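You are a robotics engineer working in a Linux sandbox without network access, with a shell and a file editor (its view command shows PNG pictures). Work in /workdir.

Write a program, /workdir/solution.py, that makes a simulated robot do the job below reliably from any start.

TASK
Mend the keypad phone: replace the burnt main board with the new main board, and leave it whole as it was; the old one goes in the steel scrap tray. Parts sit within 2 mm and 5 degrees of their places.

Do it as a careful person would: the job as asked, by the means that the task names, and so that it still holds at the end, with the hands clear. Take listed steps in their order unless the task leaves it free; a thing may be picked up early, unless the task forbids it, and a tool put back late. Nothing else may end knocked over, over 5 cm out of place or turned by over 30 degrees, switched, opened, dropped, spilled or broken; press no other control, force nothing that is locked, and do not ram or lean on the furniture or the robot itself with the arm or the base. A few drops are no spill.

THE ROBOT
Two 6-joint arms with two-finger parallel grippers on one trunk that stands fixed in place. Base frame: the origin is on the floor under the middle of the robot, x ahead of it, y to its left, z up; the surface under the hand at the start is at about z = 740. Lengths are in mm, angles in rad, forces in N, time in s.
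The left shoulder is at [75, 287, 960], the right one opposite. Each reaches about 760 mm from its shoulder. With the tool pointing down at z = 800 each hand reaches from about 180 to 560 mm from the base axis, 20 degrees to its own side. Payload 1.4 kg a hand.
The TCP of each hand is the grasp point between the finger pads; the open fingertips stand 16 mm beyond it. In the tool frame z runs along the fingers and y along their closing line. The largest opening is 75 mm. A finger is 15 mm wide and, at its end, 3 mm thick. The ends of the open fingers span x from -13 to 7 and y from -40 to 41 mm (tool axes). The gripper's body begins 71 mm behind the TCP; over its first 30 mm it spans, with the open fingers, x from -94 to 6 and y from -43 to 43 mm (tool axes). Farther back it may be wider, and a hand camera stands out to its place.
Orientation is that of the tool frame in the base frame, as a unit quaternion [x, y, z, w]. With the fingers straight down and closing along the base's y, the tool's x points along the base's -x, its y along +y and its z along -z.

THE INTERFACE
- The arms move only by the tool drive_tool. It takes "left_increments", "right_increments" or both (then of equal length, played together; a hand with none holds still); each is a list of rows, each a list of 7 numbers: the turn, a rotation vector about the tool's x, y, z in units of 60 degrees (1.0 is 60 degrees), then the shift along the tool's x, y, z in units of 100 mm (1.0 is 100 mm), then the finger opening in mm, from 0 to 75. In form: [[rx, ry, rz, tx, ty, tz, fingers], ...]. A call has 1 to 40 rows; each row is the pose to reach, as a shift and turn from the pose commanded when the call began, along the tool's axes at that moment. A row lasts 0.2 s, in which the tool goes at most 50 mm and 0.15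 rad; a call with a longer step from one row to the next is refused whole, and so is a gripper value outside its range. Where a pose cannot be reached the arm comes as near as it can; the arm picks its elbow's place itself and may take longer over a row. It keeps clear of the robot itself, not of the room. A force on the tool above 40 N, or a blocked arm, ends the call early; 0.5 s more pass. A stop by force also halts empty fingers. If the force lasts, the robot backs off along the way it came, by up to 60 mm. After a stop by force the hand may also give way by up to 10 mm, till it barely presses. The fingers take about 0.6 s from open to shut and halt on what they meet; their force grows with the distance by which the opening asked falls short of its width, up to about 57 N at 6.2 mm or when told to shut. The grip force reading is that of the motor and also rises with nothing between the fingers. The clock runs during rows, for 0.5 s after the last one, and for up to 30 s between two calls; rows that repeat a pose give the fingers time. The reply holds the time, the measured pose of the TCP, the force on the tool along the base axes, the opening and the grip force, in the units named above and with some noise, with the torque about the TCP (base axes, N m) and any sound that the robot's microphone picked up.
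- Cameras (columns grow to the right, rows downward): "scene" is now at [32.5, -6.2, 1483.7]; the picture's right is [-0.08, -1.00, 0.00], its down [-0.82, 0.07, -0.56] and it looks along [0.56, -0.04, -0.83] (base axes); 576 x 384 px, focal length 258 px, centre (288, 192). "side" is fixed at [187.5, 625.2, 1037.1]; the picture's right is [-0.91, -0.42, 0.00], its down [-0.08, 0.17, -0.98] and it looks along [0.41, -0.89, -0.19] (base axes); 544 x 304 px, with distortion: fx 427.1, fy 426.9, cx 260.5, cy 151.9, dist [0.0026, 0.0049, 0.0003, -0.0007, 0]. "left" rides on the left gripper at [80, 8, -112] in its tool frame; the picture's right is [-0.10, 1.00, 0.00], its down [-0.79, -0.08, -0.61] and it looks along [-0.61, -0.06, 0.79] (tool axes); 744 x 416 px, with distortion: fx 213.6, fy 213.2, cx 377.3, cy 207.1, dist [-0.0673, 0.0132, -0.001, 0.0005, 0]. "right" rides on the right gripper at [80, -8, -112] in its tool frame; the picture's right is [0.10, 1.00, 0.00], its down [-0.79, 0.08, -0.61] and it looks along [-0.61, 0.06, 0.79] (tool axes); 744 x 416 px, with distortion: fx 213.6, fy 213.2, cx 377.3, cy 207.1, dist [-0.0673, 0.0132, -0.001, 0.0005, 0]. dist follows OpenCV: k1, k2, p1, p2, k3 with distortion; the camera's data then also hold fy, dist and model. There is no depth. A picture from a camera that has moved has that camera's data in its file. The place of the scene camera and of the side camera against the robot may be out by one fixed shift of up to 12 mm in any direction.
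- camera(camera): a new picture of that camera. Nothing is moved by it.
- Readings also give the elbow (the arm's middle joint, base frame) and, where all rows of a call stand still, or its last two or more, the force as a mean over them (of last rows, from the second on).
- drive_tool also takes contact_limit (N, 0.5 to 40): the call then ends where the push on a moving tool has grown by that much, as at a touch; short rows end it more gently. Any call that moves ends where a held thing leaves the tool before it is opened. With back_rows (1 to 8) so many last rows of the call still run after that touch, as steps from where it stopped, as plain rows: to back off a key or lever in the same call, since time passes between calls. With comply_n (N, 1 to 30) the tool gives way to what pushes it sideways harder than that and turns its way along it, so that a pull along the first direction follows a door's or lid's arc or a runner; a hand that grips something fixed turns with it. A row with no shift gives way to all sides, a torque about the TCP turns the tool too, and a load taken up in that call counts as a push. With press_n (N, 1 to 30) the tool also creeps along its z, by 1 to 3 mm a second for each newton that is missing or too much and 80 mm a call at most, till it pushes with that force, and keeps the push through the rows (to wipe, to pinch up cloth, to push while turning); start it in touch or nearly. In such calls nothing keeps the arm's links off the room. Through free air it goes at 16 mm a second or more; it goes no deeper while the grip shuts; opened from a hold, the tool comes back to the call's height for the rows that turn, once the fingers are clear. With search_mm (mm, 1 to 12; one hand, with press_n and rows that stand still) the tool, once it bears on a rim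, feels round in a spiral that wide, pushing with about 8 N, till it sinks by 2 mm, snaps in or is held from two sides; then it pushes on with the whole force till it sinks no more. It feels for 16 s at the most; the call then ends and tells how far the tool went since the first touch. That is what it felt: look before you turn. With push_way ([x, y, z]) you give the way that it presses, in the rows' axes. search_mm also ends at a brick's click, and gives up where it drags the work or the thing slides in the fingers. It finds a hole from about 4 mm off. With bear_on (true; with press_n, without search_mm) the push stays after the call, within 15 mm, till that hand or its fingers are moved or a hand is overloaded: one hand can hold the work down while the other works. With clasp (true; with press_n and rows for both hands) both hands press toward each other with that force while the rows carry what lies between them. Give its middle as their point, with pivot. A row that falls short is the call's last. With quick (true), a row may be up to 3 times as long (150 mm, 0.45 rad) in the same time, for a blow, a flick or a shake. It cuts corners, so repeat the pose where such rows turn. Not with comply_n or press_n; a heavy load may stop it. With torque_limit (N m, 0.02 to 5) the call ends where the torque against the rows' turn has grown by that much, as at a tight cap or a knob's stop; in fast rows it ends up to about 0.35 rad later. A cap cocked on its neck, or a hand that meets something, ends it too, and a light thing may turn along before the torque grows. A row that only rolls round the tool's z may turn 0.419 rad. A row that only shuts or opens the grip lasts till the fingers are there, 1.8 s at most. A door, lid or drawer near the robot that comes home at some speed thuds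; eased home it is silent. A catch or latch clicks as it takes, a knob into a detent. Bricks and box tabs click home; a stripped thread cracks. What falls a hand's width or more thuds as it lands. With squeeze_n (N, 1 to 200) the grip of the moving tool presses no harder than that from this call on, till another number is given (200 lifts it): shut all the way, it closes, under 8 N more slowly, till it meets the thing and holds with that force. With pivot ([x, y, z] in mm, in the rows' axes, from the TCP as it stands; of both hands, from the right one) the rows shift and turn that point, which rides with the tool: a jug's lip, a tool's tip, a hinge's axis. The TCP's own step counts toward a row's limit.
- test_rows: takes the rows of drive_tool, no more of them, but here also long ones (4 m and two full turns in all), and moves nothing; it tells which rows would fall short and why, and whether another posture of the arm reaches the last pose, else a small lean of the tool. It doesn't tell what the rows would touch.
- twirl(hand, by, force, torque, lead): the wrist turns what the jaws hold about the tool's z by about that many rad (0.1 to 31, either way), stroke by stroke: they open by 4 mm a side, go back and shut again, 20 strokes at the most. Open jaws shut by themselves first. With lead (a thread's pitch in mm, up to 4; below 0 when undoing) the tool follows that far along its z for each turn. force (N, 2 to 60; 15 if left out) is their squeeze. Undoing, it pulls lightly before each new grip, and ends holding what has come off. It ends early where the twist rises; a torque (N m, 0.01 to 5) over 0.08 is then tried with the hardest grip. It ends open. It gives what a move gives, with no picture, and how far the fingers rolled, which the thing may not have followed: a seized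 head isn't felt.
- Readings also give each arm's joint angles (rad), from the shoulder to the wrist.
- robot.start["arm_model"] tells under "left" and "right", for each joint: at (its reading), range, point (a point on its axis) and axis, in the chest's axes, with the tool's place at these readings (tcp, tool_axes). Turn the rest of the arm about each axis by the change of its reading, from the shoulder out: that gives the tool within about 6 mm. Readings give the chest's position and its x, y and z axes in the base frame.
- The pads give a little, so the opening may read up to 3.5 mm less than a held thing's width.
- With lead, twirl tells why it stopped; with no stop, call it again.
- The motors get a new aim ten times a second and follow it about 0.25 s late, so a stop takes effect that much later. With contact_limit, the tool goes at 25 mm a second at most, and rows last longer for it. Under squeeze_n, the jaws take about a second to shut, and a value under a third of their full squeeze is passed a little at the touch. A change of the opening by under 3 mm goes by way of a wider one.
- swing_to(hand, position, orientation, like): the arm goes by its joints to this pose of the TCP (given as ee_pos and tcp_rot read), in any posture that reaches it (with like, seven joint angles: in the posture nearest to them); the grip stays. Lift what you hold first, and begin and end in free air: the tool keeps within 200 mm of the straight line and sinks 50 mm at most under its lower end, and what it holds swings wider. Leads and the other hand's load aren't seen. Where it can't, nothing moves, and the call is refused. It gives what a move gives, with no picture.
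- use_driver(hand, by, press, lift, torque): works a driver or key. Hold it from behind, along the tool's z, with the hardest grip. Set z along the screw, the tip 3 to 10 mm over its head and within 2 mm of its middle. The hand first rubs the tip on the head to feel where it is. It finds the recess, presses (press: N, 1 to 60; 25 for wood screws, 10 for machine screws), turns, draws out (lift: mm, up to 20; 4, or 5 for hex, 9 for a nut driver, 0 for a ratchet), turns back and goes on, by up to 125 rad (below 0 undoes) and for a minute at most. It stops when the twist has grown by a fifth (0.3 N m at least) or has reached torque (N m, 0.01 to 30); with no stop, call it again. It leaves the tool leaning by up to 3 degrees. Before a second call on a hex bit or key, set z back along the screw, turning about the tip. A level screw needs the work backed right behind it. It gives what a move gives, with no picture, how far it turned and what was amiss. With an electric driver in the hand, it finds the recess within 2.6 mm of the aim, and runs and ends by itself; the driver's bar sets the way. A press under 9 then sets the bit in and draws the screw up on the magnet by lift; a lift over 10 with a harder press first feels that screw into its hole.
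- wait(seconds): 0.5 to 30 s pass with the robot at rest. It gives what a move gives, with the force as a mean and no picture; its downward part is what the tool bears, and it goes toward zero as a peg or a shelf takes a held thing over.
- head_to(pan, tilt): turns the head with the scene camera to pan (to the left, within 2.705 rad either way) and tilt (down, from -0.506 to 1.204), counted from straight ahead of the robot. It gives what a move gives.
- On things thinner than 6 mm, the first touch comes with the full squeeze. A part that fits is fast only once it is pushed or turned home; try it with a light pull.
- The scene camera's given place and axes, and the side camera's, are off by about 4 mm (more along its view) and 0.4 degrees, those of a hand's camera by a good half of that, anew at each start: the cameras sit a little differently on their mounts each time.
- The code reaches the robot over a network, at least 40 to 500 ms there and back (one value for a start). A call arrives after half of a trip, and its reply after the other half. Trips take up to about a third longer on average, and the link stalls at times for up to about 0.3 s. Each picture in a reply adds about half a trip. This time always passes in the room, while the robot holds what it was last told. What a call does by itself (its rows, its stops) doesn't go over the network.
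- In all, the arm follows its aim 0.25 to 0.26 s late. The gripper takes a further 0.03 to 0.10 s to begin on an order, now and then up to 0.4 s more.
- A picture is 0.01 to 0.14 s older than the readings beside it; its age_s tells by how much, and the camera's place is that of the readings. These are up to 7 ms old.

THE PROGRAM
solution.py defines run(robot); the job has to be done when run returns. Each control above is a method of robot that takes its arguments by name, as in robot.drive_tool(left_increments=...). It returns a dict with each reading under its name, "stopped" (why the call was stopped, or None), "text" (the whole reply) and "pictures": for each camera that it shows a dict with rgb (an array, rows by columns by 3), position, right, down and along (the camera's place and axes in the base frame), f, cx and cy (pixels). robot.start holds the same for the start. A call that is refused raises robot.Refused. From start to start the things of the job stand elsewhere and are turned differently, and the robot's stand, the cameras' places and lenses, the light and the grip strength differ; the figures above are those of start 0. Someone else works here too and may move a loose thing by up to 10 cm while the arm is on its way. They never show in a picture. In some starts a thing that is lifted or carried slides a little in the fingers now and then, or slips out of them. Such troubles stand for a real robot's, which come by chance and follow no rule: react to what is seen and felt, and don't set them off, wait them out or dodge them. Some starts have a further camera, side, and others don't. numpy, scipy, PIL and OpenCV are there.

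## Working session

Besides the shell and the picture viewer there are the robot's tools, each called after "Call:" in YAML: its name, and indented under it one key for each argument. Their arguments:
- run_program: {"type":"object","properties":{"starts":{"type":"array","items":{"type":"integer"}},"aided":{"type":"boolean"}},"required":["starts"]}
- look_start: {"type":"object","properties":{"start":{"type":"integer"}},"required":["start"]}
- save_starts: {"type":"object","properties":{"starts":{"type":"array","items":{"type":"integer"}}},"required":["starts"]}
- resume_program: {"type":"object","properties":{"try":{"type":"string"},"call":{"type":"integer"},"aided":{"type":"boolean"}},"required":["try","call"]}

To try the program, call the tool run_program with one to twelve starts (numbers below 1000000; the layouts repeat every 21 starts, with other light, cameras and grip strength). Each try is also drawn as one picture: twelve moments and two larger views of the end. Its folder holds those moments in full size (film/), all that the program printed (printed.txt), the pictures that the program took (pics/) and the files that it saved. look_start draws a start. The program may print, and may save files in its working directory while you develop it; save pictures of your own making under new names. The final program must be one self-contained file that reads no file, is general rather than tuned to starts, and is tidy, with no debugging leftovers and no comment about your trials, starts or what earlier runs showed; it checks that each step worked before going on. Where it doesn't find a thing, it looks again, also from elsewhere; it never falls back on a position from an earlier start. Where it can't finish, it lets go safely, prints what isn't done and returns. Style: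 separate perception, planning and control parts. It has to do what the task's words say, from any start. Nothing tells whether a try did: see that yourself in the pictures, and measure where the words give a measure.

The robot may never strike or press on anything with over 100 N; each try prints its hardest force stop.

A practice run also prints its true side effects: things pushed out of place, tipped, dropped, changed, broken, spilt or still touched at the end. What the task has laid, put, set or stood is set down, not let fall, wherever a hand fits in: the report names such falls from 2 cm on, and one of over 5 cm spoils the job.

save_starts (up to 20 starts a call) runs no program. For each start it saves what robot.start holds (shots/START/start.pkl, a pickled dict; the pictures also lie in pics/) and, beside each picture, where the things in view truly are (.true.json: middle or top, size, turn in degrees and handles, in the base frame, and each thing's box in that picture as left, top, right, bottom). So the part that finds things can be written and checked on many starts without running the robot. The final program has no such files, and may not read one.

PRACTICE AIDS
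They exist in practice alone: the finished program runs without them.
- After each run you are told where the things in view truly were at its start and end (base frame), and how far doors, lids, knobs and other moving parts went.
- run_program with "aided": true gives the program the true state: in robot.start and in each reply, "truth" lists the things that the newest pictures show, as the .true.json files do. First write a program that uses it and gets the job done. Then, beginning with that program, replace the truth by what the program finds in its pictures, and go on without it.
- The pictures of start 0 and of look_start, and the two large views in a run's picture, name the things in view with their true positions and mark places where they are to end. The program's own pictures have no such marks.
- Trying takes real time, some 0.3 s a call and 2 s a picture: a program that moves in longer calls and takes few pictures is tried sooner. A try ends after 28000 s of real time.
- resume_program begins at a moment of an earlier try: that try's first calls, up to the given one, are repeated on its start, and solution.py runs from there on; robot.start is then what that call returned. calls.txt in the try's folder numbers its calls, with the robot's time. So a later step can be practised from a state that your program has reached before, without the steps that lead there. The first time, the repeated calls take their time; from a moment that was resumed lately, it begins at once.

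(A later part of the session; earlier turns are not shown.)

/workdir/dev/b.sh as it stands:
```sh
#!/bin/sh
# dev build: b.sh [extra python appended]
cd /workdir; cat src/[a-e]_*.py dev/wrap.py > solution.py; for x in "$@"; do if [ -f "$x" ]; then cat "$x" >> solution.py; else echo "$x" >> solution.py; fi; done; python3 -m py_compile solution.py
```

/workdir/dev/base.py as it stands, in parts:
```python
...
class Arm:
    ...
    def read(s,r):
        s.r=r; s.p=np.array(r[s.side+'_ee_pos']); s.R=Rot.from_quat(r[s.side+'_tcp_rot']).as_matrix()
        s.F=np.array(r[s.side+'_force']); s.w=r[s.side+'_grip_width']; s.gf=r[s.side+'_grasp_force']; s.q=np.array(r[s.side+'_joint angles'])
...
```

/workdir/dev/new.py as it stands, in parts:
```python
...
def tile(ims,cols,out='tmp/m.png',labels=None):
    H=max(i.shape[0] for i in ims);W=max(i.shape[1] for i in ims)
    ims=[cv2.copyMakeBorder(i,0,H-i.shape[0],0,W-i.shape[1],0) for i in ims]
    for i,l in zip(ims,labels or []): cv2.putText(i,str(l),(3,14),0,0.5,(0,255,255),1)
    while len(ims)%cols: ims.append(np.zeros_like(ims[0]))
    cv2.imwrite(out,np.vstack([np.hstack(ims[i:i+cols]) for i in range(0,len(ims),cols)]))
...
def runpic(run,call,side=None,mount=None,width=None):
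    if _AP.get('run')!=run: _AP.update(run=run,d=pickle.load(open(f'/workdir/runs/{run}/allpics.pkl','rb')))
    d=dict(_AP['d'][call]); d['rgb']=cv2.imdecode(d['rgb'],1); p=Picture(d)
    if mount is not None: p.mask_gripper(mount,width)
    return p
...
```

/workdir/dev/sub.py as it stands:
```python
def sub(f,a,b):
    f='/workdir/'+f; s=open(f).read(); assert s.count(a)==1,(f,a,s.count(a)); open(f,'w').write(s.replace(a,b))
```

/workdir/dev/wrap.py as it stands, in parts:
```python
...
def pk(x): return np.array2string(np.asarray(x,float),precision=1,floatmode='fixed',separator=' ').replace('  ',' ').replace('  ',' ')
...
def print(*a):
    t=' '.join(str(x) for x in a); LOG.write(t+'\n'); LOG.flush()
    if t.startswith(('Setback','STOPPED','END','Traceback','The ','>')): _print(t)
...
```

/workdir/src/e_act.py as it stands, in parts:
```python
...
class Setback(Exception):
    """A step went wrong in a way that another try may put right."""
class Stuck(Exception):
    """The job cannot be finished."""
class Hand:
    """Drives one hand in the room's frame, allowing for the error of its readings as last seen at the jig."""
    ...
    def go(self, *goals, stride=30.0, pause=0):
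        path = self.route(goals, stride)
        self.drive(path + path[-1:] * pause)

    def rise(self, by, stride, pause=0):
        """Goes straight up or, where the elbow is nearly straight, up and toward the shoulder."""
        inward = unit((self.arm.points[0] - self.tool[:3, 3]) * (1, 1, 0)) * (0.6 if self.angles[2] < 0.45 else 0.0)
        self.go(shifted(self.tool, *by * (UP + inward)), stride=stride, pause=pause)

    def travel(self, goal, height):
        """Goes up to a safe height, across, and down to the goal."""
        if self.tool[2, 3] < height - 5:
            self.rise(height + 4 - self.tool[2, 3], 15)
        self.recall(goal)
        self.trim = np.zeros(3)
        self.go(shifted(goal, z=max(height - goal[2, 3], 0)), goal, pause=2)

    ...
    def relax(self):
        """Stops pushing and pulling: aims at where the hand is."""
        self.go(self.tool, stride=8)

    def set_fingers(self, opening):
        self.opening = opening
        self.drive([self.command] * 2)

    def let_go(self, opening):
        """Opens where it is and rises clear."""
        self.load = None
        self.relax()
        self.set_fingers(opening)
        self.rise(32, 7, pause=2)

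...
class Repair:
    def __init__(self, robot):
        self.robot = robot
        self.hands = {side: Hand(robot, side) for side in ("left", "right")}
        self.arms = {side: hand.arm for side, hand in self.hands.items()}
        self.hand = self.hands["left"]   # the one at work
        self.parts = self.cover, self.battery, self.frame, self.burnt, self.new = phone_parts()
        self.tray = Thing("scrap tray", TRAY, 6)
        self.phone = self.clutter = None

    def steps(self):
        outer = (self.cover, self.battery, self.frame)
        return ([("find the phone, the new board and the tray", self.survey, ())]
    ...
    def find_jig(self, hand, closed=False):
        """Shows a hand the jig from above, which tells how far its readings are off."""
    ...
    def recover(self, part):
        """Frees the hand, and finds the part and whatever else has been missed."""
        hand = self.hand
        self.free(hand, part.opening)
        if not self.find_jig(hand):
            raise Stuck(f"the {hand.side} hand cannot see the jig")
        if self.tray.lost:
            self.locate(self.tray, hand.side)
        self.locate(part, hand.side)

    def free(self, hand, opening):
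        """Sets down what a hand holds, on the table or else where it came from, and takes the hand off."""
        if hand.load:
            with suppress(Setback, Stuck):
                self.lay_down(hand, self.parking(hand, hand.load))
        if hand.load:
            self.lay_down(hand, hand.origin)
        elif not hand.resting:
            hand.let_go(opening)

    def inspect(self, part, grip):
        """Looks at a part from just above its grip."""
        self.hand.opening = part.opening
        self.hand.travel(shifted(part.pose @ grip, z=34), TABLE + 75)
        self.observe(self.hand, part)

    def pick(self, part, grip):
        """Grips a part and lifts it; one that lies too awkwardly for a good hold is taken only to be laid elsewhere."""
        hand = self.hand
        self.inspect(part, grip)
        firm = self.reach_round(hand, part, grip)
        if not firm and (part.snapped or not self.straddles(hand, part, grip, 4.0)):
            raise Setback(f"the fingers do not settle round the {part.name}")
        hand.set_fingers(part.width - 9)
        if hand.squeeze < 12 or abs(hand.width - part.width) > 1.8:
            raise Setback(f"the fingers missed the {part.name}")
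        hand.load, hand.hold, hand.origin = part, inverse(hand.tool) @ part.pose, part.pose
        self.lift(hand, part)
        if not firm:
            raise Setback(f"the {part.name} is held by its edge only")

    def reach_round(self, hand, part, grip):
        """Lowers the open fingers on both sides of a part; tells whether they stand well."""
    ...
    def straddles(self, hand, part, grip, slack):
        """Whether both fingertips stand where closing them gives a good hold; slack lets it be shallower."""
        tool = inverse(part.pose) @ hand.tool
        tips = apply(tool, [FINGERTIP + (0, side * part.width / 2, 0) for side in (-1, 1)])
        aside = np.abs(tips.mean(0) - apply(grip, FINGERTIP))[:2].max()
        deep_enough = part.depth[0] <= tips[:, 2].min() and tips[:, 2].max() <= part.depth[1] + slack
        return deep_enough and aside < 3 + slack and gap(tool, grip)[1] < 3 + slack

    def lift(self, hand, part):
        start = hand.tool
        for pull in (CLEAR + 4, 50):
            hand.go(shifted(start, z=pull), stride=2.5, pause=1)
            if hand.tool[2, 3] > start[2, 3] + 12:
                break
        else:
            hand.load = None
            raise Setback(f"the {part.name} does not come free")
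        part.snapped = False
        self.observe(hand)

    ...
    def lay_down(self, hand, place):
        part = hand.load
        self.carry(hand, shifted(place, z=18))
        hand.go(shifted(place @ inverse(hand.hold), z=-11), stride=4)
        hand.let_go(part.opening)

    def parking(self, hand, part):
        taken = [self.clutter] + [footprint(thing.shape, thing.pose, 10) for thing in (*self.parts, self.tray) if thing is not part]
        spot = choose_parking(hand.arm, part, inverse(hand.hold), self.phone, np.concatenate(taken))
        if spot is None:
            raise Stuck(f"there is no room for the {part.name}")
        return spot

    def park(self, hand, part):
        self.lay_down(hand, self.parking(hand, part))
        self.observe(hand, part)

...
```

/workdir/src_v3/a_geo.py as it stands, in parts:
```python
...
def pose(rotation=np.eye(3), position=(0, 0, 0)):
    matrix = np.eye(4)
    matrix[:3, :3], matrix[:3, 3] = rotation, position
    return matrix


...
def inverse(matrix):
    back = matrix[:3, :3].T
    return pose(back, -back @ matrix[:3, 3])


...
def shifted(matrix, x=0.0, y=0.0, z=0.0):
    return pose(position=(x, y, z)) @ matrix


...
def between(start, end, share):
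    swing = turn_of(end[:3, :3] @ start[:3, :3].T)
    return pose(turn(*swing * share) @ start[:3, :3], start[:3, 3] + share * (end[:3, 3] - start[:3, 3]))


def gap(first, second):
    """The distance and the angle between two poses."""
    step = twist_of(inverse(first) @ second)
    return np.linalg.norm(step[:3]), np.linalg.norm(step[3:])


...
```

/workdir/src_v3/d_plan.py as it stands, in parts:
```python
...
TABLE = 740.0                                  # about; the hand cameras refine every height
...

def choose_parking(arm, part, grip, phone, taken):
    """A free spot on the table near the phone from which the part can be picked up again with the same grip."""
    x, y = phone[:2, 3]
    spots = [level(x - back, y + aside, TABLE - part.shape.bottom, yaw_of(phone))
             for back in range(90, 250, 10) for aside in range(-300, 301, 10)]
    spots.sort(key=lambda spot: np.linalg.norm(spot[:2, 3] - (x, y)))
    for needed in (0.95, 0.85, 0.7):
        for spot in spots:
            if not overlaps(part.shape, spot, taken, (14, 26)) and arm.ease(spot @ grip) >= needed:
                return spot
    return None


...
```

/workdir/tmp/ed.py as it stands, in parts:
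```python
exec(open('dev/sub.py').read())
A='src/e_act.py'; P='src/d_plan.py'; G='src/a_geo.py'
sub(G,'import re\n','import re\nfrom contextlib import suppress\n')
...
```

View /workdir/tmp/m.png

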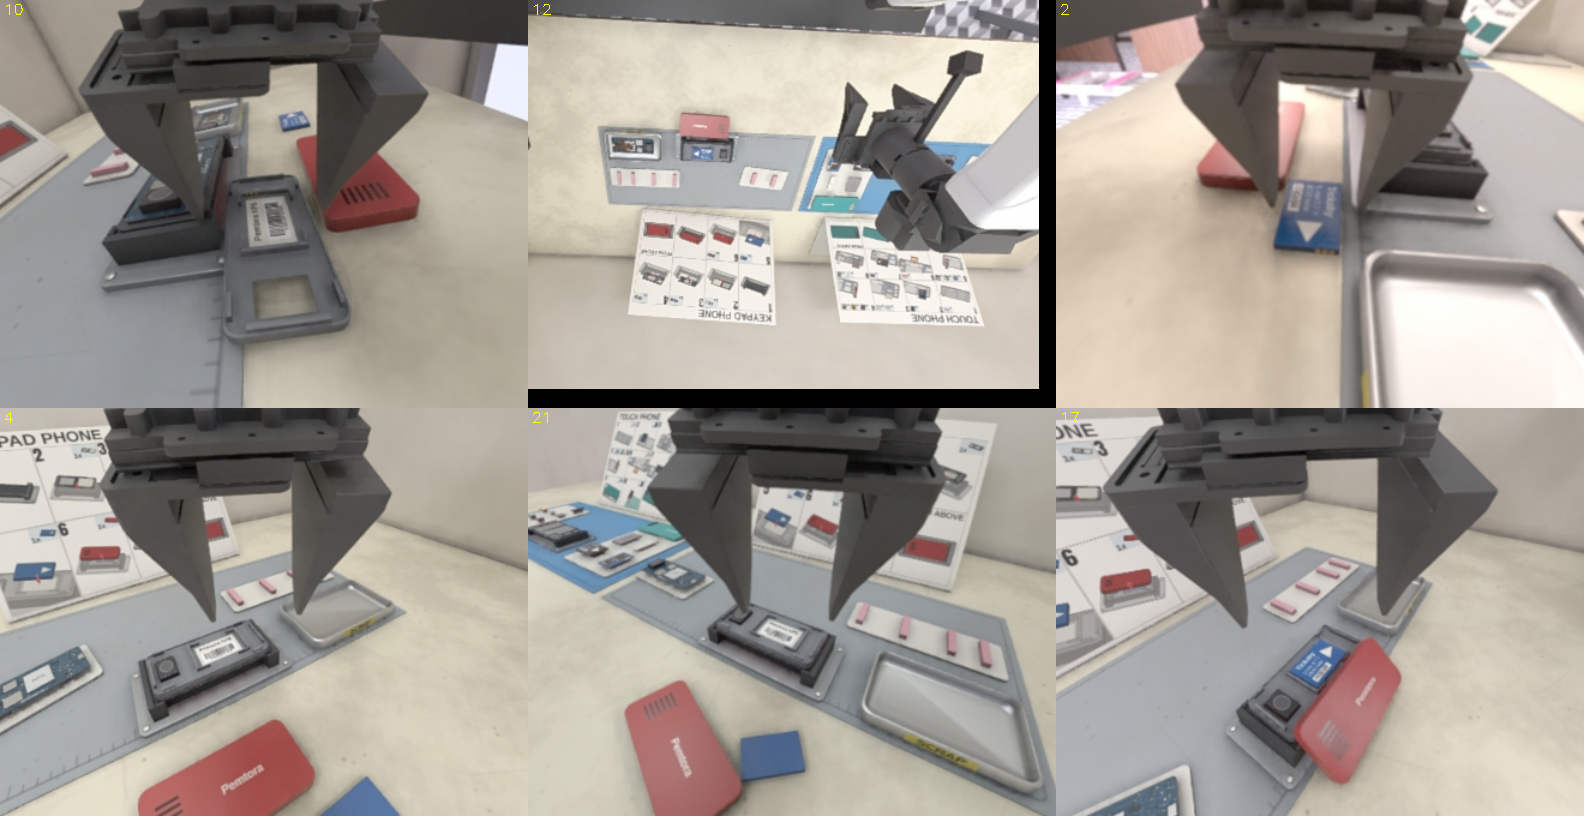

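```bash
cd /workdir; python3 - <<'E'
exec(open('dev/sub.py').read())
f='src/e_act.py'
sub(f,'''        """Grips a part and lifts it; one that lies too awkwardly for a good hold is taken only to be laid elsewhere."""
        hand = self.hand
        self.inspect(part, grip)
        firm = self.reach_round(hand, part, grip)
        if not firm and (part.snapped or not self.straddles(hand, part, grip, 4.0)):
            raise Setback(f"the fingers do not settle round the {part.name}")
''','''        hand = self.hand
        self.inspect(part, grip)
        if not self.reach_round(hand, part, grip):
            if part.pose[2, 3] < self.phone[2, 3] - 5:
                self.slide_clear(hand, part, grip)
            raise Setback(f"the fingers do not settle round the {part.name}")
''')
sub(f,'''        self.lift(hand, part)
        if not firm:
            raise Setback(f"the {part.name} is held by its edge only")
''','''        self.lift(hand, part)
''')
sub(f,'''    def lift(self, hand, part):
''','''    def slide_clear(self, hand, part, grip):
        """Slides a part that lies hemmed in to a free spot, with the fingertips bearing on its face."""
        spot = self.parking(hand, part, grip, part.pose)
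        touch = shifted(grip, z=part.shape.face - part.point[2])
        hand.let_go(part.opening)
        hand.set_fingers(8.0)
        hand.go(shifted(part.pose @ touch, z=12), stride=8, pause=1)
        hand.go(shifted(part.pose @ touch, z=-16), shifted(spot @ touch, z=-16), stride=4, pause=1)
        part.pose = spot
        hand.relax()
        hand.rise(32, 7)

    def lift(self, hand, part):
''')
sub(f,'''    def parking(self, hand, part):
''','''    def parking(self, hand, part, grip, near):
''')
sub(f,"choose_parking(hand.arm, part, inverse(hand.hold), self.phone, np.concatenate(taken))","choose_parking(hand.arm, part, grip, self.phone, np.concatenate(taken), near)")
sub(f,"self.parking(hand, hand.load))","self.parking(hand, hand.load, inverse(hand.hold), self.phone))")
sub(f,"self.lay_down(hand, self.parking(hand, part))","self.lay_down(hand, self.parking(hand, part, inverse(hand.hold), self.phone))")
sub(f,'''        if not self.find_jig(hand):
            raise Stuck(f"the {hand.side} hand cannot see the jig")
        if self.tray.lost:''','''        self.find_jig(hand)
        if self.tray.lost:''')
f='src/d_plan.py'
sub(f,'''def choose_parking(arm, part, grip, phone, taken):
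    """A free spot on the table near the phone from which the part can be picked up again with the same grip."""''','''def choose_parking(arm, part, grip, phone, taken, near):
    """The free spot before the phone that is nearest to a place and lets the part be picked up with the same grip."""''')
sub(f,"np.linalg.norm(spot[:2, 3] - (x, y)))","np.linalg.norm((spot - near)[:2, 3]))")
E
cat > dev/drop1.py <<'E'
# one injected drop of a named part when its centre passes x = DROPX on the way (dev only)
_drive2=Hand.drive; TODO={}
def drive(self,path):
    if self.load and not TODO and sys._getframe(2).f_code.co_name=='travel' and gap(self.command,path[-1])[0]>60:
        k=int(round(abs(self.robot.start['left_ee_pos'][0])*10))%len(CASES) if CASE is None else CASE
        name,x=CASES[k]
        if name==self.load.name:
            x0=self.load.pose[0,3]-10; end=max(path,key=lambda p:np.linalg.norm((p-self.command)[:2,3])+p[2,3]*.01)
            s=np.clip((x-x0)/(end[0,3]-self.command[0,3]),0,1); mid=between(self.command,end,s); n=int(gap(self.command,mid)[0]/25)+1
            TODO['done']=1; _drive2(self,[between(self.command,mid,(k+1)/n) for k in range(n)]+[mid]*2)
            print('> drop',name,x,pk(self.load.pose[:3,3]))
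            self.robot.drive_tool(**{self.side+'_increments':[[0,0,0,0,0,0,min(self.load.width+10,75)]]*2})
            _drive2(self,[self.command]*2); return
    _drive2(self,path)
Hand.drive=drive
CASE=None; CASES=[('back cover',445),('back cover',485),('middle frame',465),('middle frame',448),('battery',442),('back cover',438)]
E
sh dev/b.sh "SNAP=False" dev/drop1.py "STOP=4"
```

```text
(no output)
```

Call:
run_program:
  starts: [2,4,6,10,17,21]
  aided: true

```text
start 2: the program ran to its end; ended at 339 s after 127 calls; force stops 0; side effects: none; picture: runs/033_start2/film.png
truly, at the start (base frame, mm): new main board middle [471.0, 182.0, 758.0], turned -117.0 degrees; front shell middle [507.0, 15.0, 769.0], turned -90.0 degrees; red back cover middle [507.0, 15.0, 776.0], turned -90.0 degrees; scrap top [512.0, -180.0, 746.0], turned -90.0 degrees; steel scrap tray middle [512.0, -180.0, 751.0], turned -90.0 degrees; parts stand middle [471.0, 182.0, 748.0], turned -117.0 degrees; parts stand middle [625.0, -155.0, 748.0], turned -90.0 degrees; blue main board middle [538.0, 377.0, 755.0], turned -90.0 degrees
truly, at the end (base frame, mm): new main board middle [471.0, 182.0, 758.0], turned -117.0 degrees; blue phone battery middle [402.0, -126.0, 743.0], turned -89.0 degrees; front shell middle [507.0, 15.0, 769.0], turned -90.0 degrees; grey middle frame middle [348.0, 161.0, 744.0], turned -90.0 degrees; red back cover middle [390.0, 15.0, 746.0], turned -90.0 degrees; burnt main board middle [507.0, 15.0, 775.0], turned -90.0 degrees; scrap top [512.0, -180.0, 746.0], turned -90.0 degrees; parts stand middle [471.0, 182.0, 748.0], turned -117.0 degrees; steel scrap tray middle [512.0, -180.0, 751.0], turned -90.0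 degrees; blue main board middle [538.0, 377.0, 755.0], turned -90.0 degrees; black phone battery middle [538.0, 459.0, 757.0], turned -90.0 degrees
> drop battery 442 [452.6 -58.9 791.2]
Setback: the battery left the fingers.
Setback: the fingers do not settle round the battery.
END t 339.1 calls 127 pics 30 real 464 cpu 27

start 4: the program ran to its end; ended at 174 s after 78 calls; force stops 0; side effects: none; picture: runs/033_start4/film.png
truly, at the start (base frame, mm): new main board middle [584.0, 199.0, 758.0], turned -73.0 degrees; front shell middle [507.0, 15.0, 769.0], turned -90.0 degrees; red back cover middle [507.0, 15.0, 776.0], turned -90.0 degrees; scrap top [512.0, -180.0, 746.0], turned -90.0 degrees; steel scrap tray middle [512.0, -180.0, 751.0], turned -90.0 degrees; parts stand middle [584.0, 199.0, 748.0], turned -73.0 degrees; parts stand middle [625.0, -155.0, 748.0], turned -90.0 degrees; blue main board middle [538.0, 377.0, 755.0], turned -90.0 degrees; black phone battery middle [538.0, 459.0, 757.0], turned -90.0 degrees; white speaker cover middle [612.0, 389.0, 752.0], turned -90.0 degrees
truly, at the end (base frame, mm): new main board middle [584.0, 199.0, 758.0], turned -73.0 degrees; blue phone battery middle [400.0, -98.0, 743.0], turned -90.0 degrees; front shell middle [507.0, 15.0, 769.0], turned -90.0 degrees; grey middle frame middle [400.0, 204.0, 744.0], turned -90.0 degrees; red back cover middle [392.0, 46.0, 746.0], turned -90.0 degrees; burnt main board middle [507.0, 15.0, 775.0], turned -90.0 degrees; scrap top [512.0, -180.0, 746.0], turned -90.0 degrees; steel scrap tray middle [512.0, -180.0, 751.0], turned -90.0 degrees; blue main board middle [538.0, 377.0, 755.0], turned -90.0 degrees; black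 phone battery middle [538.0, 459.0, 757.0], turned -90.0 degrees; parts stand middle [584.0, 199.0, 748.0], turned -73.0 degrees
> drop back cover 485 [496.7 24.4 793.1]
Setback: the back cover left the fingers.
END t 174.0 calls 78 pics 22 real 283 cpu 31

start 6: the program ran to its end; ended at 311 s after 124 calls; force stops 0; side effects: none; picture: runs/033_start6/film.png
truly, at the start (base frame, mm): new main board middle [460.0, 221.0, 758.0], turned -108.0 degrees; front shell middle [507.0, 15.0, 769.0], turned -90.0 degrees; red back cover middle [507.0, 15.0, 776.0], turned -90.0 degrees; scrap top [512.0, -180.0, 746.0], turned -90.0 degrees; steel scrap tray middle [512.0, -180.0, 751.0], turned -90.0 degrees; parts stand middle [460.0, 221.0, 748.0], turned -108.0 degrees; parts stand middle [625.0, -155.0, 748.0], turned -90.0 degrees; blue main board middle [538.0, 377.0, 755.0], turned -90.0 degrees
truly, at the end (base frame, mm): new main board middle [459.0, 237.0, 758.0], turned -115.0 degrees; blue phone battery middle [400.0, -129.0, 743.0], turned -90.0 degrees; front shell middle [507.0, 15.0, 769.0], turned -90.0 degrees; grey middle frame middle [348.0, 160.0, 744.0], turned -90.0 degrees; red back cover middle [344.0, 11.0, 746.0], turned -64.0 degrees; burnt main board middle [507.0, 15.0, 775.0], turned -90.0 degrees; scrap top [512.0, -180.0, 746.0], turned -90.0 degrees; parts stand middle [460.0, 237.0, 748.0], turned -115.0 degrees; steel scrap tray middle [512.0, -180.0, 751.0], turned -90.0 degrees; blue main board middle [538.0, 377.0, 755.0], turned -90.0 degrees; black phone battery middle [538.0, 459.0, 757.0], turned -90.0 degrees
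> drop middle frame 448 [459.5 73.2 792.1]
Setback: the middle frame left the fingers.
Setback: the fingers do not settle round the middle frame.
END t 311.2 calls 124 pics 29 real 473 cpu 34

start 10: the program ran to its end; ended at 687 s after 264 calls; force stops 0; side effects: none; picture: runs/033_start10/film.png
truly, at the start (base frame, mm): new main board middle [574.0, 290.0, 758.0], turned -66.0 degrees; front shell middle [507.0, 65.0, 769.0], turned -90.0 degrees; red back cover middle [507.0, 65.0, 776.0], turned -90.0 degrees; scrap top [512.0, -130.0, 746.0], turned -90.0 degrees; steel scrap tray middle [512.0, -130.0, 751.0], turned -90.0 degrees; parts stand middle [574.0, 290.0, 748.0], turned -66.0 degrees; parts stand middle [625.0, -105.0, 748.0], turned -90.0 degrees; blue main board middle [538.0, 427.0, 755.0], turned -90.0 degrees
truly, at the end (base frame, mm): new main board middle [574.0, 290.0, 758.0], turned -66.0 degrees; blue phone battery middle [507.0, 53.0, 777.0], turned -90.0 degrees; front shell middle [507.0, 65.0, 769.0], turned -90.0 degrees; grey middle frame middle [507.0, 65.0, 775.0], turned -90.0 degrees; red back cover middle [421.0, 60.0, 746.0], turned -90.0 degrees; burnt main board middle [507.0, 65.0, 775.0], turned -90.0 degrees; scrap top [512.0, -130.0, 746.0], turned -90.0 degrees; steel scrap tray middle [512.0, -130.0, 751.0], turned -90.0 degrees; blue main board middle [538.0, 427.0, 755.0], turned -90.0 degrees; parts stand middle [574.0, 290.0, 748.0], turned -66.0 degrees
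> drop back cover 485 [494.4 62.4 795.1]
Setback: the back cover left the fingers.
Setback: the back cover is not seen where it should be.
Setback: the back cover is not seen where it should be.
Setback: the back cover is not seen where it should be.
Setback: the back cover is not seen where it should be.
Setback: the back cover is not seen where it should be.
Setback: the back cover is not seen where it should be.
Setback: the back cover is not seen where it should be.
Setback: the back cover is not seen where it should be.
Setback: the back cover is not seen where it should be.
STOPPED Stuck('the back cover could not be handled')
END t 686.9 calls 264 pics 107 real 1068 cpu 296

start 17: the program ran to its end; ended at 187 s after 69 calls; force stops 0; side effects: none; picture: runs/033_start17/film.png
truly, at the start (base frame, mm): new main board middle [549.0, 209.0, 758.0], turned -117.0 degrees; front shell middle [507.0, 15.0, 769.0], turned -90.0 degrees; red back cover middle [507.0, 15.0, 776.0], turned -90.0 degrees; scrap top [512.0, -180.0, 746.0], turned -90.0 degrees; steel scrap tray middle [512.0, -180.0, 751.0], turned -90.0 degrees; parts stand middle [625.0, -155.0, 748.0], turned -90.0 degrees; parts stand middle [549.0, 209.0, 748.0], turned -117.0 degrees
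truly, at the end (base frame, mm): new main board middle [549.0, 209.0, 758.0], turned -117.0 degrees; blue phone battery middle [507.0, 3.0, 777.0], turned -90.0 degrees; front shell middle [507.0, 15.0, 769.0], turned -90.0 degrees; grey middle frame middle [507.0, 15.0, 775.0], turned -90.0 degrees; red back cover middle [421.0, 17.0, 746.0], turned -91.0 degrees; burnt main board middle [507.0, 15.0, 775.0], turned -90.0 degrees; scrap top [512.0, -180.0, 746.0], turned -90.0 degrees; steel scrap tray middle [512.0, -180.0, 751.0], turned -90.0 degrees; blue main board middle [538.0, 377.0, 755.0], turned -90.0 degrees; parts stand middle [549.0, 209.0, 748.0], turned -117.0 degrees; black phone battery middle [538.0, 459.0, 757.0], turned -90.0 degrees
> drop back cover 485 [496.3 20.1 792.3]
Setback: the back cover left the fingers.
Setback: the back cover is not seen where it should be.
STOPPED Stuck('the back cover is not to be found')
END t 186.5 calls 69 pics 24 real 303 cpu 55

start 21: the program ran to its end; ended at 262 s after 111 calls; force stops 0; side effects: none; picture: runs/033_start21/film.png
truly, at the start (base frame, mm): new main board middle [559.0, 146.0, 758.0], turned -93.0 degrees; front shell middle [507.0, -85.0, 769.0], turned -90.0 degrees; red back cover middle [507.0, -85.0, 776.0], turned -90.0 degrees; scrap top [512.0, -280.0, 746.0], turned -90.0 degrees; steel scrap tray middle [512.0, -280.0, 751.0], turned -90.0 degrees; parts stand middle [559.0, 146.0, 748.0], turned -93.0 degrees; parts stand middle [625.0, -255.0, 748.0], turned -90.0 degrees; blue main board middle [538.0, 277.0, 755.0], turned -90.0 degrees
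truly, at the end (base frame, mm): new main board middle [559.0, 146.0, 758.0], turned -93.0 degrees; blue phone battery middle [397.0, -226.0, 743.0], turned -90.0 degrees; front shell middle [507.0, -85.0, 769.0], turned -90.0 degrees; grey middle frame middle [389.0, 67.0, 744.0], turned -90.0 degrees; red back cover middle [382.0, -88.0, 746.0], turned -90.0 degrees; burnt main board middle [507.0, -85.0, 775.0], turned -90.0 degrees; scrap top [512.0, -280.0, 746.0], turned -90.0 degrees; steel scrap tray middle [512.0, -280.0, 751.0], turned -90.0 degrees; blue main board middle [538.0, 277.0, 755.0], turned -90.0 degrees; black phone battery middle [538.0, 359.0, 757.0], turned -90.0 degrees
> drop back cover 485 [497.0 -85.2 796.2]
Setback: the back cover left the fingers.
END t 262.4 calls 111 pics 28 real 372 cpu 26
```

```bash
cd /workdir; echo ==2; grep -A42 "drop battery" runs/033_start2/log.txt | cut -c1-150 | grep -v "search" | tail -n +8 | head -16; echo ==6; grep -A42 "drop middle" runs/033_start6/log.txt | cut -c1-150| grep -v search | head -22; echo ==10;  grep -A12 "drop back" runs/033_start10/log.txt | cut -c1-150; echo ==17; grep -A12 "drop back" runs/033_start17/log.txt | cut -c1-150
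python3 - <<'E'
exec(open('dev/new.py').read())
ims=[]
for run,k in (('033_start10',6),('033_start17',6)):
    P=pickle.load(open(f'runs/{run}/allpics.pkl','rb')); cs=sorted(P)
    c=cs[k]
    p=runpic(run,c); im=(255*(p.image[::-1,::-1,::-1]/255)**0.7).astype(np.uint8); ims.append(cv2.resize(im[60:400,150:590],None,fx=1.2,fy=1.2))
tile(ims,2,labels=[10,17])
E
```

```text
==2
  #62 reach_r BAT 0.92 j0.3/0.1 at[453.2 -56.6 736.3] y-93 t1.0 tips[15.0 0.8 10.7 10.1] T[442, -73, 743] -91/0
  #67 reach_r BAT 0.91 j0.9/0.1 at[453.9 -57.2 736.2] y-93 t1.1 tips[14.9 0.4 10.9 10.3] T[442, -73, 743] -91/0
  #72 reach_r BAT 0.92 j0.2/0.2 at[453.9 -57.3 736.1] y-93 t1.1 tips[14.8 0.2 10.8 10.3] T[442, -73, 743] -91/0
  #77 reach_r BAT 0.93 j0.3/0.1 at[453.6 -57.1 736.0] y-93 t1.1 tips[14.8 0.2 10.7 10.3] T[442, -73, 743] -91/0
Setback: the fingers do not settle round the battery.
    grip battery right lean 15 ease 0.95
  #95 inspect BAT 0.80 j3.8/2.6 at[435.3 -91.2 736.5] y-92 t1.2 tips[13.9 3.7 41.8 41.6] T[425, -108, 743] -90/0
  #97 reach_r BAT 0.93 j0.6/0.3 at[434.9 -90.8 736.1] y-91 t0.8 tips[15.4 1.3 6.9 7.0] T[425, -108, 743] -90/0
  #100 lift BAT 0.90 j1.6/0.6 at[434.5 -90.9 759.8] y-92 t1.4 tips[15.7 -0.1 7.4 7.4] T[424, -108, 766] -90/1
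  #107 park BAT 0.84 j0.9/0.3 at[ 412.0 -108.9 736.5] y-91 t0.2 tips[16.3 -2.0 34.7 35.0] T[402, -126, 743] -89/0
Done: take off the battery
    grip middle frame left lean 30 ease 0.88
  #111 inspect JIG 0.69 j7.9/3.1 FRA 0.74 j0.3/0.9 seat[0.0 0.0 0.0 0.0 0.0 0.0] tips[-1.4 6.4 37.8 40.4] T[507, 15, 775] -90/0
  #113 reach_r JIG 0.67 j1.1/0.6 FRA 0.73 j0.4/0.5 seat[0.0 0.0 0.0 0.0 0.0 0.0] tips[-1.4 -0.7 2.4 1.9] T[507, 15, 775] -90/0
   #115 t315 ['heard: pop']
  #116 lift FRA 0.70 j0.1/0.6 JIG 0.73 j0.8/0.4 seat[-1.2 -2.3 20.3 -0.4 -0.3 0.0] tips[-1.2 -0.1 2.5 1.9] T[505, 16, 795] -90/1
==6
> drop middle frame 448 [459.5 73.2 792.1]
Setback: the middle frame left the fingers.
    grip middle frame left lean 15 ease 0.95
  #53 inspect FRA 0.81 j5.4/0.8 at[455.2 71.9 741.8] y-87 t9.9 tips[-1.7 11.8 39.1 39.7] T[444, 69, 749] -87/8
  #58 reach_r FRA 0.82 j1.1/0.2 at[454.5 71.8 740.9] y-87 t9.9 tips[-1.0 7.4 16.8 18.6] T[444, 69, 749] -87/8
  #63 reach_r FRA 0.82 j0.9/0.2 at[454.8 72.6 740.6] y-87 t9.7 tips[-1.0 7.6 16.4 18.7] T[444, 69, 749] -87/8
  #68 reach_r FRA 0.83 j0.2/0.1 at[454.9 72.7 740.6] y-87 t9.6 tips[-1.1 7.9 16.3 18.6] T[444, 69, 749] -87/8
  #73 reach_r FRA 0.85 j0.2/0.0 at[454.8 72.7 740.5] y-87 t9.6 tips[-1.3 8.2 16.2 18.7] T[444, 69, 749] -87/8
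  #78 reach_r FRA 0.84 j0.1/0.1 at[454.7 72.7 740.5] y-87 t9.6 tips[-1.2 8.4 16.2 18.6] T[444, 69, 749] -87/8
  #83 reach_r FRA 0.83 j0.2/0.2 at[454.5 72.6 740.4] y-87 t9.4 tips[-1.3 8.7 15.9 18.6] T[444, 69, 749] -87/8
  #88 reach_r FRA 0.84 j0.2/0.1 at[454.5 72.6 740.5] y-87 t9.4 tips[-1.4 8.9 16.2 18.6] T[444, 69, 749] -87/8
Setback: the fingers do not settle round the middle frame.
    grip middle frame left lean 15 ease 0.95
  #107 inspect FRA 0.87 j3.5/1.0 at[395.1 133.1 738.2] y-97 t0.8 tips[-6.7 4.6 40.6 40.9] T[382, 130, 744] -98/0
  #109 reach_r FRA 0.88 j0.6/0.3 at[395.5 133.2 737.8] y-97 t0.7 tips[-2.0 -1.1 2.4 2.2] T[382, 130, 744] -98/0
  #112 lift FRA 0.87 j0.9/0.4 at[392.9 133.7 762.5] y-97 t0.3 tips[-2.3 -0.1 2.1 2.3] T[380, 130, 769] -97/0
  #119 park FRA 0.87 j1.6/0.5 at[360.2 163.5 737.7] y-89 t0.5 tips[-3.2 -1.9 31.4 31.0] T[348, 160, 744] -90/0
Done: take off the middle frame
END t 311.2 calls 124 pics 29 real 473 cpu 34
==10
> drop back cover 485 [494.4 62.4 795.1]
Setback: the back cover left the fingers.
    search JIG 0.38 [509.  61. 776.] -92 t2 | 0.38 [509.  61. 776.] 87 t2 | 0.26 [494.  60. 768.] -110 t0
    search JIG 0.48 [513.  61. 770.] 88 t1 | 0.48 [513.  61. 770.] -91 t1 | 0.37 [501.  62. 769.] 87 t2
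    search JIG 0.54 [514.  65. 773.] 87 t2 | 0.54 [514.  65. 773.] -92 t2 | 0.45 [525.  64. 770.] -91 t0
    search COVER 0.76 [465.  59. 765.] -92 t6 | 0.74 [466.  59. 764.] -92 t7 | 0.53 [468.  59. 759.] 88 t12
    search COVER 0.77 [463.  59. 768.] -92 t5 | 0.53 [463.  60. 769.] 88 t3 | 0.44 [463.  72. 768.] -91 t4
    search COVER 0.97 [471.  59. 759.] -90 t41 | 0.48 [473.  51. 755.] -87 t40 | 0.36 [471.  87. 759.] -92 t34
    search COVER 0.63 [471.  59. 760.] 89 t39 | 0.46 [458.  59. 759.] -91 t25 | 0.37 [469.  28. 760.] 89 t31
    grip back cover left lean 15 ease 0.95
  #30 inspect JIG 0.91 j2.6/0.3 COV 0.98 j1.2/1.2 at[470.2 59.5 759.8] y-91 t41.6 tips[-6.0 26.2 27.3 26.8] T[459, 62, 764] -90/42
  #35 reach_r JIG 0.87 j1.9/0.3 COV 0.22 j9.7/2.3 at[470.2 59.5 759.8] y-91 t41.6 tips[0.2 4.9 4.6 6.6] T[429, 60, 762] -88/143
Setback: the back cover is not seen where it should be.
==17
> drop back cover 485 [496.3 20.1 792.3]
Setback: the back cover left the fingers.
    search JIG 0.44 [520.  17. 769.] -91 t3 | 0.40 [518.  18. 773.] 87 t2 | 0.20 [501.  21. 767.] 68 t1
    search JIG 0.54 [523.  17. 771.] 88 t1 | 0.54 [523.  17. 771.] -91 t1 | 0.37 [508.  17. 770.] 89 t0
    search JIG 0.42 [532.  21. 771.] -91 t0 | 0.42 [532.  21. 771.] 88 t0 | 0.42 [515.  21. 769.] -91 t1
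    search COVER 0.77 [472.  20. 766.] -92 t6 | 0.75 [473.  20. 765.] -92 t7 | 0.55 [476.  20. 761.] 88 t12
    search COVER 0.78 [471.  20. 768.] -92 t5 | 0.56 [470.  20. 769.] 87 t4 | 0.45 [471.  32. 769.] -91 t4
    search COVER 0.99 [478.  20. 760.] -91 t41 | 0.45 [478.  31. 760.] -91 t35 | 0.31 [488.  18. 756.] -103 t29
    search COVER 0.64 [478.  20. 760.] 89 t38 | 0.45 [464.  20. 756.] -91 t31 | 0.39 [477. -10. 760.] 88 t31
    grip back cover left lean 15 ease 0.95
  #30 inspect JIG 0.90 j5.8/1.4 COV 0.79 j1.6/0.8 at[478.1 21.4 759.7] y-91 t41.2 tips[-5.6 28.7 25.5 25.1] T[459, 17, 764] -90/42
  #35 reach_r JIG 0.87 j1.7/0.4 COV 0.22 j12.2/2.1 at[478.1 21.4 759.7] y-91 t41.2 tips[-0.3 4.2 4.7 6.4] T[426, 15, 763] -88/140
Setback: the back cover is not seen where it should be.
```

View /workdir/tmp/m.png

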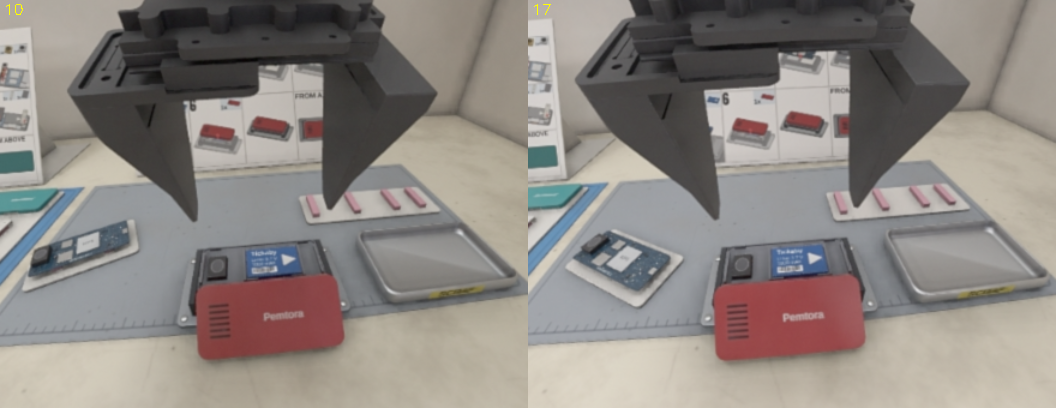

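```bash
cd /workdir; python3 - <<'E'
exec(open('dev/sub.py').read())
f='src/e_act.py'
sub(f,"self.hand.travel(shifted(part.pose @ grip, z=34), TABLE + 75)","self.hand.travel(part.pose @ shifted(grip, z=34), TABLE + 75)")
sub(f,"hand.go(shifted(part.pose @ touch, z=12), stride=8, pause=1)","hand.go(part.pose @ shifted(touch, z=12), stride=8, pause=1)")
E
sh dev/b.sh "SNAP=False" dev/drop1.py "STOP=4" "CASES=[('back cover',485),('back cover',483),('middle frame',465),('middle frame',475),('back cover',452),('back cover',440)]"
```

```text
(no output)
```

Call:
run_program:
  starts: [10,17,1,3,5,7,8,9]
  aided: true

```text
start 10: the program ran to its end; ended at 249 s after 105 calls; force stops 0; side effects: none; picture: runs/034_start10/film.png
truly, at the start (base frame, mm): new main board middle [574.0, 290.0, 758.0], turned -66.0 degrees; front shell middle [507.0, 65.0, 769.0], turned -90.0 degrees; red back cover middle [507.0, 65.0, 776.0], turned -90.0 degrees; scrap top [512.0, -130.0, 746.0], turned -90.0 degrees; steel scrap tray middle [512.0, -130.0, 751.0], turned -90.0 degrees; parts stand middle [574.0, 290.0, 748.0], turned -66.0 degrees; parts stand middle [625.0, -105.0, 748.0], turned -90.0 degrees; blue main board middle [538.0, 427.0, 755.0], turned -90.0 degrees
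truly, at the end (base frame, mm): new main board middle [574.0, 290.0, 758.0], turned -66.0 degrees; blue phone battery middle [399.0, -78.0, 743.0], turned -90.0 degrees; front shell middle [507.0, 65.0, 769.0], turned -90.0 degrees; grey middle frame middle [387.0, 214.0, 744.0], turned -90.0 degrees; red back cover middle [378.0, 66.0, 746.0], turned -90.0 degrees; burnt main board middle [507.0, 65.0, 775.0], turned -90.0 degrees; scrap top [512.0, -130.0, 746.0], turned -90.0 degrees; steel scrap tray middle [512.0, -130.0, 751.0], turned -90.0 degrees; blue main board middle [538.0, 427.0, 755.0], turned -90.0 degrees; parts stand middle [574.0, 290.0, 748.0], turned -66.0 degrees
> drop back cover 483 [491.9 62.7 794.7]
Setback: the back cover left the fingers.
END t 249.0 calls 105 pics 26 real 343 cpu 25

start 17: the program ran to its end; ended at 389 s after 133 calls; force stops 0; side effects: none; picture: runs/034_start17/film.png
truly, at the start (base frame, mm): new main board middle [549.0, 209.0, 758.0], turned -117.0 degrees; front shell middle [507.0, 15.0, 769.0], turned -90.0 degrees; red back cover middle [507.0, 15.0, 776.0], turned -90.0 degrees; scrap top [512.0, -180.0, 746.0], turned -90.0 degrees; steel scrap tray middle [512.0, -180.0, 751.0], turned -90.0 degrees; parts stand middle [625.0, -155.0, 748.0], turned -90.0 degrees; parts stand middle [549.0, 209.0, 748.0], turned -117.0 degrees
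truly, at the end (base frame, mm): new main board middle [549.0, 209.0, 758.0], turned -117.0 degrees; blue phone battery middle [507.0, 3.0, 777.0], turned -90.0 degrees; front shell middle [507.0, 15.0, 769.0], turned -90.0 degrees; grey middle frame middle [507.0, 15.0, 775.0], turned -90.0 degrees; red back cover middle [416.0, 12.0, 746.0], turned -89.0 degrees; burnt main board middle [507.0, 15.0, 775.0], turned -90.0 degrees; scrap top [512.0, -180.0, 746.0], turned -90.0 degrees; steel scrap tray middle [512.0, -180.0, 751.0], turned -90.0 degrees; blue main board middle [538.0, 377.0, 755.0], turned -90.0 degrees; parts stand middle [549.0, 209.0, 748.0], turned -117.0 degrees; black phone battery middle [538.0, 459.0, 757.0], turned -90.0 degrees
> drop back cover 483 [493.1 19.4 792.4]
Setback: the back cover left the fingers.
Setback: the back cover is not seen where it should be.
Setback: the back cover is not seen where it should be.
Setback: the back cover is not seen where it should be.
STOPPED Stuck('the back cover is not to be found')
END t 389.0 calls 133 pics 54 real 653 cpu 168

start 1: the program ran to its end; ended at 240 s after 98 calls; force stops 0; side effects: none; picture: runs/034_start1/film.png
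truly, at the start (base frame, mm): new main board middle [485.0, 201.0, 758.0], turned -113.0 degrees; front shell middle [507.0, 15.0, 769.0], turned -90.0 degrees; red back cover middle [507.0, 15.0, 776.0], turned -90.0 degrees; scrap top [512.0, -180.0, 746.0], turned -90.0 degrees; parts stand middle [485.0, 201.0, 748.0], turned -113.0 degrees; steel scrap tray middle [512.0, -180.0, 751.0], turned -90.0 degrees; blue main board middle [538.0, 377.0, 755.0], turned -90.0 degrees
truly, at the end (base frame, mm): new main board middle [485.0, 201.0, 758.0], turned -113.0 degrees; blue phone battery middle [408.0, -127.0, 743.0], turned -91.0 degrees; front shell middle [507.0, 15.0, 769.0], turned -90.0 degrees; grey middle frame middle [367.0, 159.0, 744.0], turned -90.0 degrees; red back cover middle [384.0, 16.0, 746.0], turned -88.0 degrees; burnt main board middle [507.0, 15.0, 775.0], turned -90.0 degrees; scrap top [512.0, -180.0, 746.0], turned -90.0 degrees; parts stand middle [485.0, 201.0, 748.0], turned -113.0 degrees; steel scrap tray middle [512.0, -180.0, 751.0], turned -90.0 degrees; blue main board middle [538.0, 377.0, 755.0], turned -90.0 degrees; black phone battery middle [538.0, 459.0, 757.0], turned -90.0 degrees
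> drop back cover 485 [496.1 10.9 794.2]
Setback: the back cover left the fingers.
END t 239.6 calls 98 pics 25 real 332 cpu 29

start 3: the program ran to its end; ended at 258 s after 109 calls; force stops 0; side effects: none; picture: runs/034_start3/film.png
truly, at the start (base frame, mm): new main board middle [498.0, 275.0, 758.0], turned -115.0 degrees; front shell middle [507.0, 65.0, 769.0], turned -90.0 degrees; red back cover middle [507.0, 65.0, 776.0], turned -90.0 degrees; scrap top [512.0, -130.0, 746.0], turned -90.0 degrees; steel scrap tray middle [512.0, -130.0, 751.0], turned -90.0 degrees; parts stand middle [498.0, 275.0, 748.0], turned -115.0 degrees; parts stand middle [625.0, -105.0, 748.0], turned -90.0 degrees
truly, at the end (base frame, mm): new main board middle [498.0, 275.0, 758.0], turned -115.0 degrees; blue phone battery middle [398.0, -79.0, 743.0], turned -90.0 degrees; front shell middle [507.0, 65.0, 769.0], turned -90.0 degrees; grey middle frame middle [379.0, 214.0, 744.0], turned -90.0 degrees; red back cover middle [387.0, 64.0, 746.0], turned -90.0 degrees; burnt main board middle [507.0, 65.0, 775.0], turned -90.0 degrees; scrap top [512.0, -130.0, 746.0], turned -90.0 degrees; parts stand middle [498.0, 275.0, 748.0], turned -115.0 degrees; steel scrap tray middle [512.0, -130.0, 751.0], turned -90.0 degrees; blue main board middle [538.0, 427.0, 755.0], turned -90.0 degrees
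> drop back cover 452 [461.8 72.5 794.0]
Setback: the back cover left the fingers.
END t 258.4 calls 109 pics 27 real 347 cpu 29

start 5: the program ran to its end; ended at 351 s after 128 calls; force stops 0; side effects: none; picture: runs/034_start5/film.png
truly, at the start (base frame, mm): new main board middle [479.0, 274.0, 758.0], turned -94.0 degrees; front shell middle [507.0, 115.0, 769.0], turned -90.0 degrees; red back cover middle [507.0, 115.0, 776.0], turned -90.0 degrees; scrap top [512.0, -80.0, 746.0], turned -90.0 degrees; parts stand middle [479.0, 274.0, 748.0], turned -94.0 degrees; steel scrap tray middle [512.0, -80.0, 751.0], turned -90.0 degrees; blue main board middle [538.0, 477.0, 755.0], turned -90.0 degrees; parts stand middle [625.0, -55.0, 748.0], turned -90.0 degrees; white speaker cover middle [612.0, 489.0, 752.0], turned -90.0 degrees; black phone battery middle [538.0, 559.0, 757.0], turned -90.0 degrees
truly, at the end (base frame, mm): new main board middle [479.0, 274.0, 758.0], turned -94.0 degrees; blue phone battery middle [396.0, -31.0, 743.0], turned -90.0 degrees; front shell middle [507.0, 115.0, 769.0], turned -90.0 degrees; grey middle frame middle [400.0, 168.0, 753.0], turned -81.0 degrees; red back cover middle [374.0, 113.0, 746.0], turned -90.0 degrees; burnt main board middle [507.0, 115.0, 775.0], turned -90.0 degrees; scrap top [512.0, -80.0, 746.0], turned -90.0 degrees; parts stand middle [479.0, 274.0, 748.0], turned -94.0 degrees; blue main board middle [538.0, 477.0, 755.0], turned -90.0 degrees; steel scrap tray middle [512.0, -80.0, 751.0], turned -90.0 degrees
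> drop middle frame 465 [474.0 164.0 794.5]
Setback: the middle frame left the fingers.
Setback: the fingers missed the middle frame.
Setback: the fingers missed the middle frame.
STOPPED Stuck('the middle frame lies out of reach')
END t 351.1 calls 128 pics 45 real 601 cpu 153

start 7: the program ran to its end; ended at 675 s after 242 calls; force stops 0; side effects: none; picture: runs/034_start7/film.png
truly, at the start (base frame, mm): new main board middle [504.0, 222.0, 758.0], turned -96.0 degrees; front shell middle [507.0, 15.0, 769.0], turned -90.0 degrees; red back cover middle [507.0, 15.0, 776.0], turned -90.0 degrees; scrap top [512.0, -180.0, 746.0], turned -90.0 degrees; steel scrap tray middle [512.0, -180.0, 751.0], turned -90.0 degrees; parts stand middle [504.0, 222.0, 748.0], turned -96.0 degrees; parts stand middle [625.0, -155.0, 748.0], turned -90.0 degrees; blue main board middle [538.0, 377.0, 755.0], turned -90.0 degrees
truly, at the end (base frame, mm): new main board middle [504.0, 222.0, 758.0], turned -96.0 degrees; blue phone battery middle [402.0, -130.0, 743.0], turned -90.0 degrees; front shell middle [507.0, 15.0, 769.0], turned -90.0 degrees; grey middle frame middle [386.0, 161.0, 744.0], turned -90.0 degrees; red back cover middle [389.0, 17.0, 746.0], turned -90.0 degrees; burnt main board middle [507.0, 15.0, 775.0], turned -90.0 degrees; scrap top [512.0, -180.0, 746.0], turned -90.0 degrees; parts stand middle [504.0, 222.0, 748.0], turned -96.0 degrees; steel scrap tray middle [512.0, -180.0, 751.0], turned -90.0 degrees; blue main board middle [538.0, 377.0, 755.0], turned -90.0 degrees; black phone battery middle [538.0, 459.0, 757.0], turned -90.0 degrees
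> drop back cover 452 [465.6 11.8 791.8]
Setback: the back cover left the fingers.
Setback: the fingers do not settle round the back cover.
Setback: the fingers do not settle round the back cover.
Setback: the fingers do not settle round the back cover.
END t 674.6 calls 242 pics 54 real 957 cpu 66

start 8: the program ran to its end; ended at 233 s after 98 calls; force stops 0; side effects: none; picture: runs/034_start8/film.png
truly, at the start (base frame, mm): new main board middle [465.0, 322.0, 758.0], turned -94.0 degrees; front shell middle [507.0, 115.0, 769.0], turned -90.0 degrees; red back cover middle [507.0, 115.0, 776.0], turned -90.0 degrees; scrap top [512.0, -80.0, 746.0], turned -90.0 degrees; parts stand middle [465.0, 322.0, 748.0], turned -94.0 degrees; steel scrap tray middle [512.0, -80.0, 751.0], turned -90.0 degrees; blue main board middle [538.0, 477.0, 755.0], turned -90.0 degrees; parts stand middle [625.0, -55.0, 748.0], turned -90.0 degrees
truly, at the end (base frame, mm): new main board middle [465.0, 322.0, 758.0], turned -94.0 degrees; blue phone battery middle [400.0, -28.0, 743.0], turned -90.0 degrees; front shell middle [507.0, 115.0, 769.0], turned -90.0 degrees; grey middle frame middle [358.0, 264.0, 744.0], turned -90.0 degrees; red back cover middle [388.0, 114.0, 746.0], turned -90.0 degrees; burnt main board middle [507.0, 115.0, 775.0], turned -90.0 degrees; scrap top [512.0, -80.0, 746.0], turned -90.0 degrees; parts stand middle [465.0, 322.0, 748.0], turned -94.0 degrees; steel scrap tray middle [512.0, -80.0, 751.0], turned -90.0 degrees
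> drop back cover 483 [495.6 115.3 793.4]
Setback: the back cover left the fingers.
END t 232.5 calls 98 pics 25 real 322 cpu 26

start 9: the program ran to its end; ended at 324 s after 126 calls; force stops 0; side effects: none; picture: runs/034_start9/film.png
truly, at the start (base frame, mm): new main board middle [521.0, 347.0, 758.0], turned -57.0 degrees; front shell middle [507.0, 115.0, 769.0], turned -90.0 degrees; red back cover middle [507.0, 115.0, 776.0], turned -90.0 degrees; scrap top [512.0, -80.0, 746.0], turned -90.0 degrees; steel scrap tray middle [512.0, -80.0, 751.0], turned -90.0 degrees; parts stand middle [521.0, 347.0, 748.0], turned -57.0 degrees; blue main board middle [538.0, 477.0, 755.0], turned -90.0 degrees; parts stand middle [625.0, -55.0, 748.0], turned -90.0 degrees
truly, at the end (base frame, mm): new main board middle [521.0, 347.0, 758.0], turned -57.0 degrees; blue phone battery middle [409.0, 234.0, 743.0], turned -90.0 degrees; front shell middle [507.0, 115.0, 769.0], turned -90.0 degrees; grey middle frame middle [389.0, -45.0, 744.0], turned -90.0 degrees; red back cover middle [369.0, 114.0, 746.0], turned -97.0 degrees; burnt main board middle [507.0, 115.0, 775.0], turned -90.0 degrees; scrap top [512.0, -80.0, 746.0], turned -90.0 degrees; parts stand middle [521.0, 347.0, 748.0], turned -57.0 degrees; blue main board middle [538.0, 477.0, 755.0], turned -90.0 degrees; steel scrap tray middle [512.0, -80.0, 751.0], turned -90.0 degrees
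> drop middle frame 465 [475.1 72.6 792.8]
Setback: the middle frame left the fingers.
Setback: the fingers do not settle round the middle frame.
END t 323.5 calls 126 pics 29 real 514 cpu 32
```

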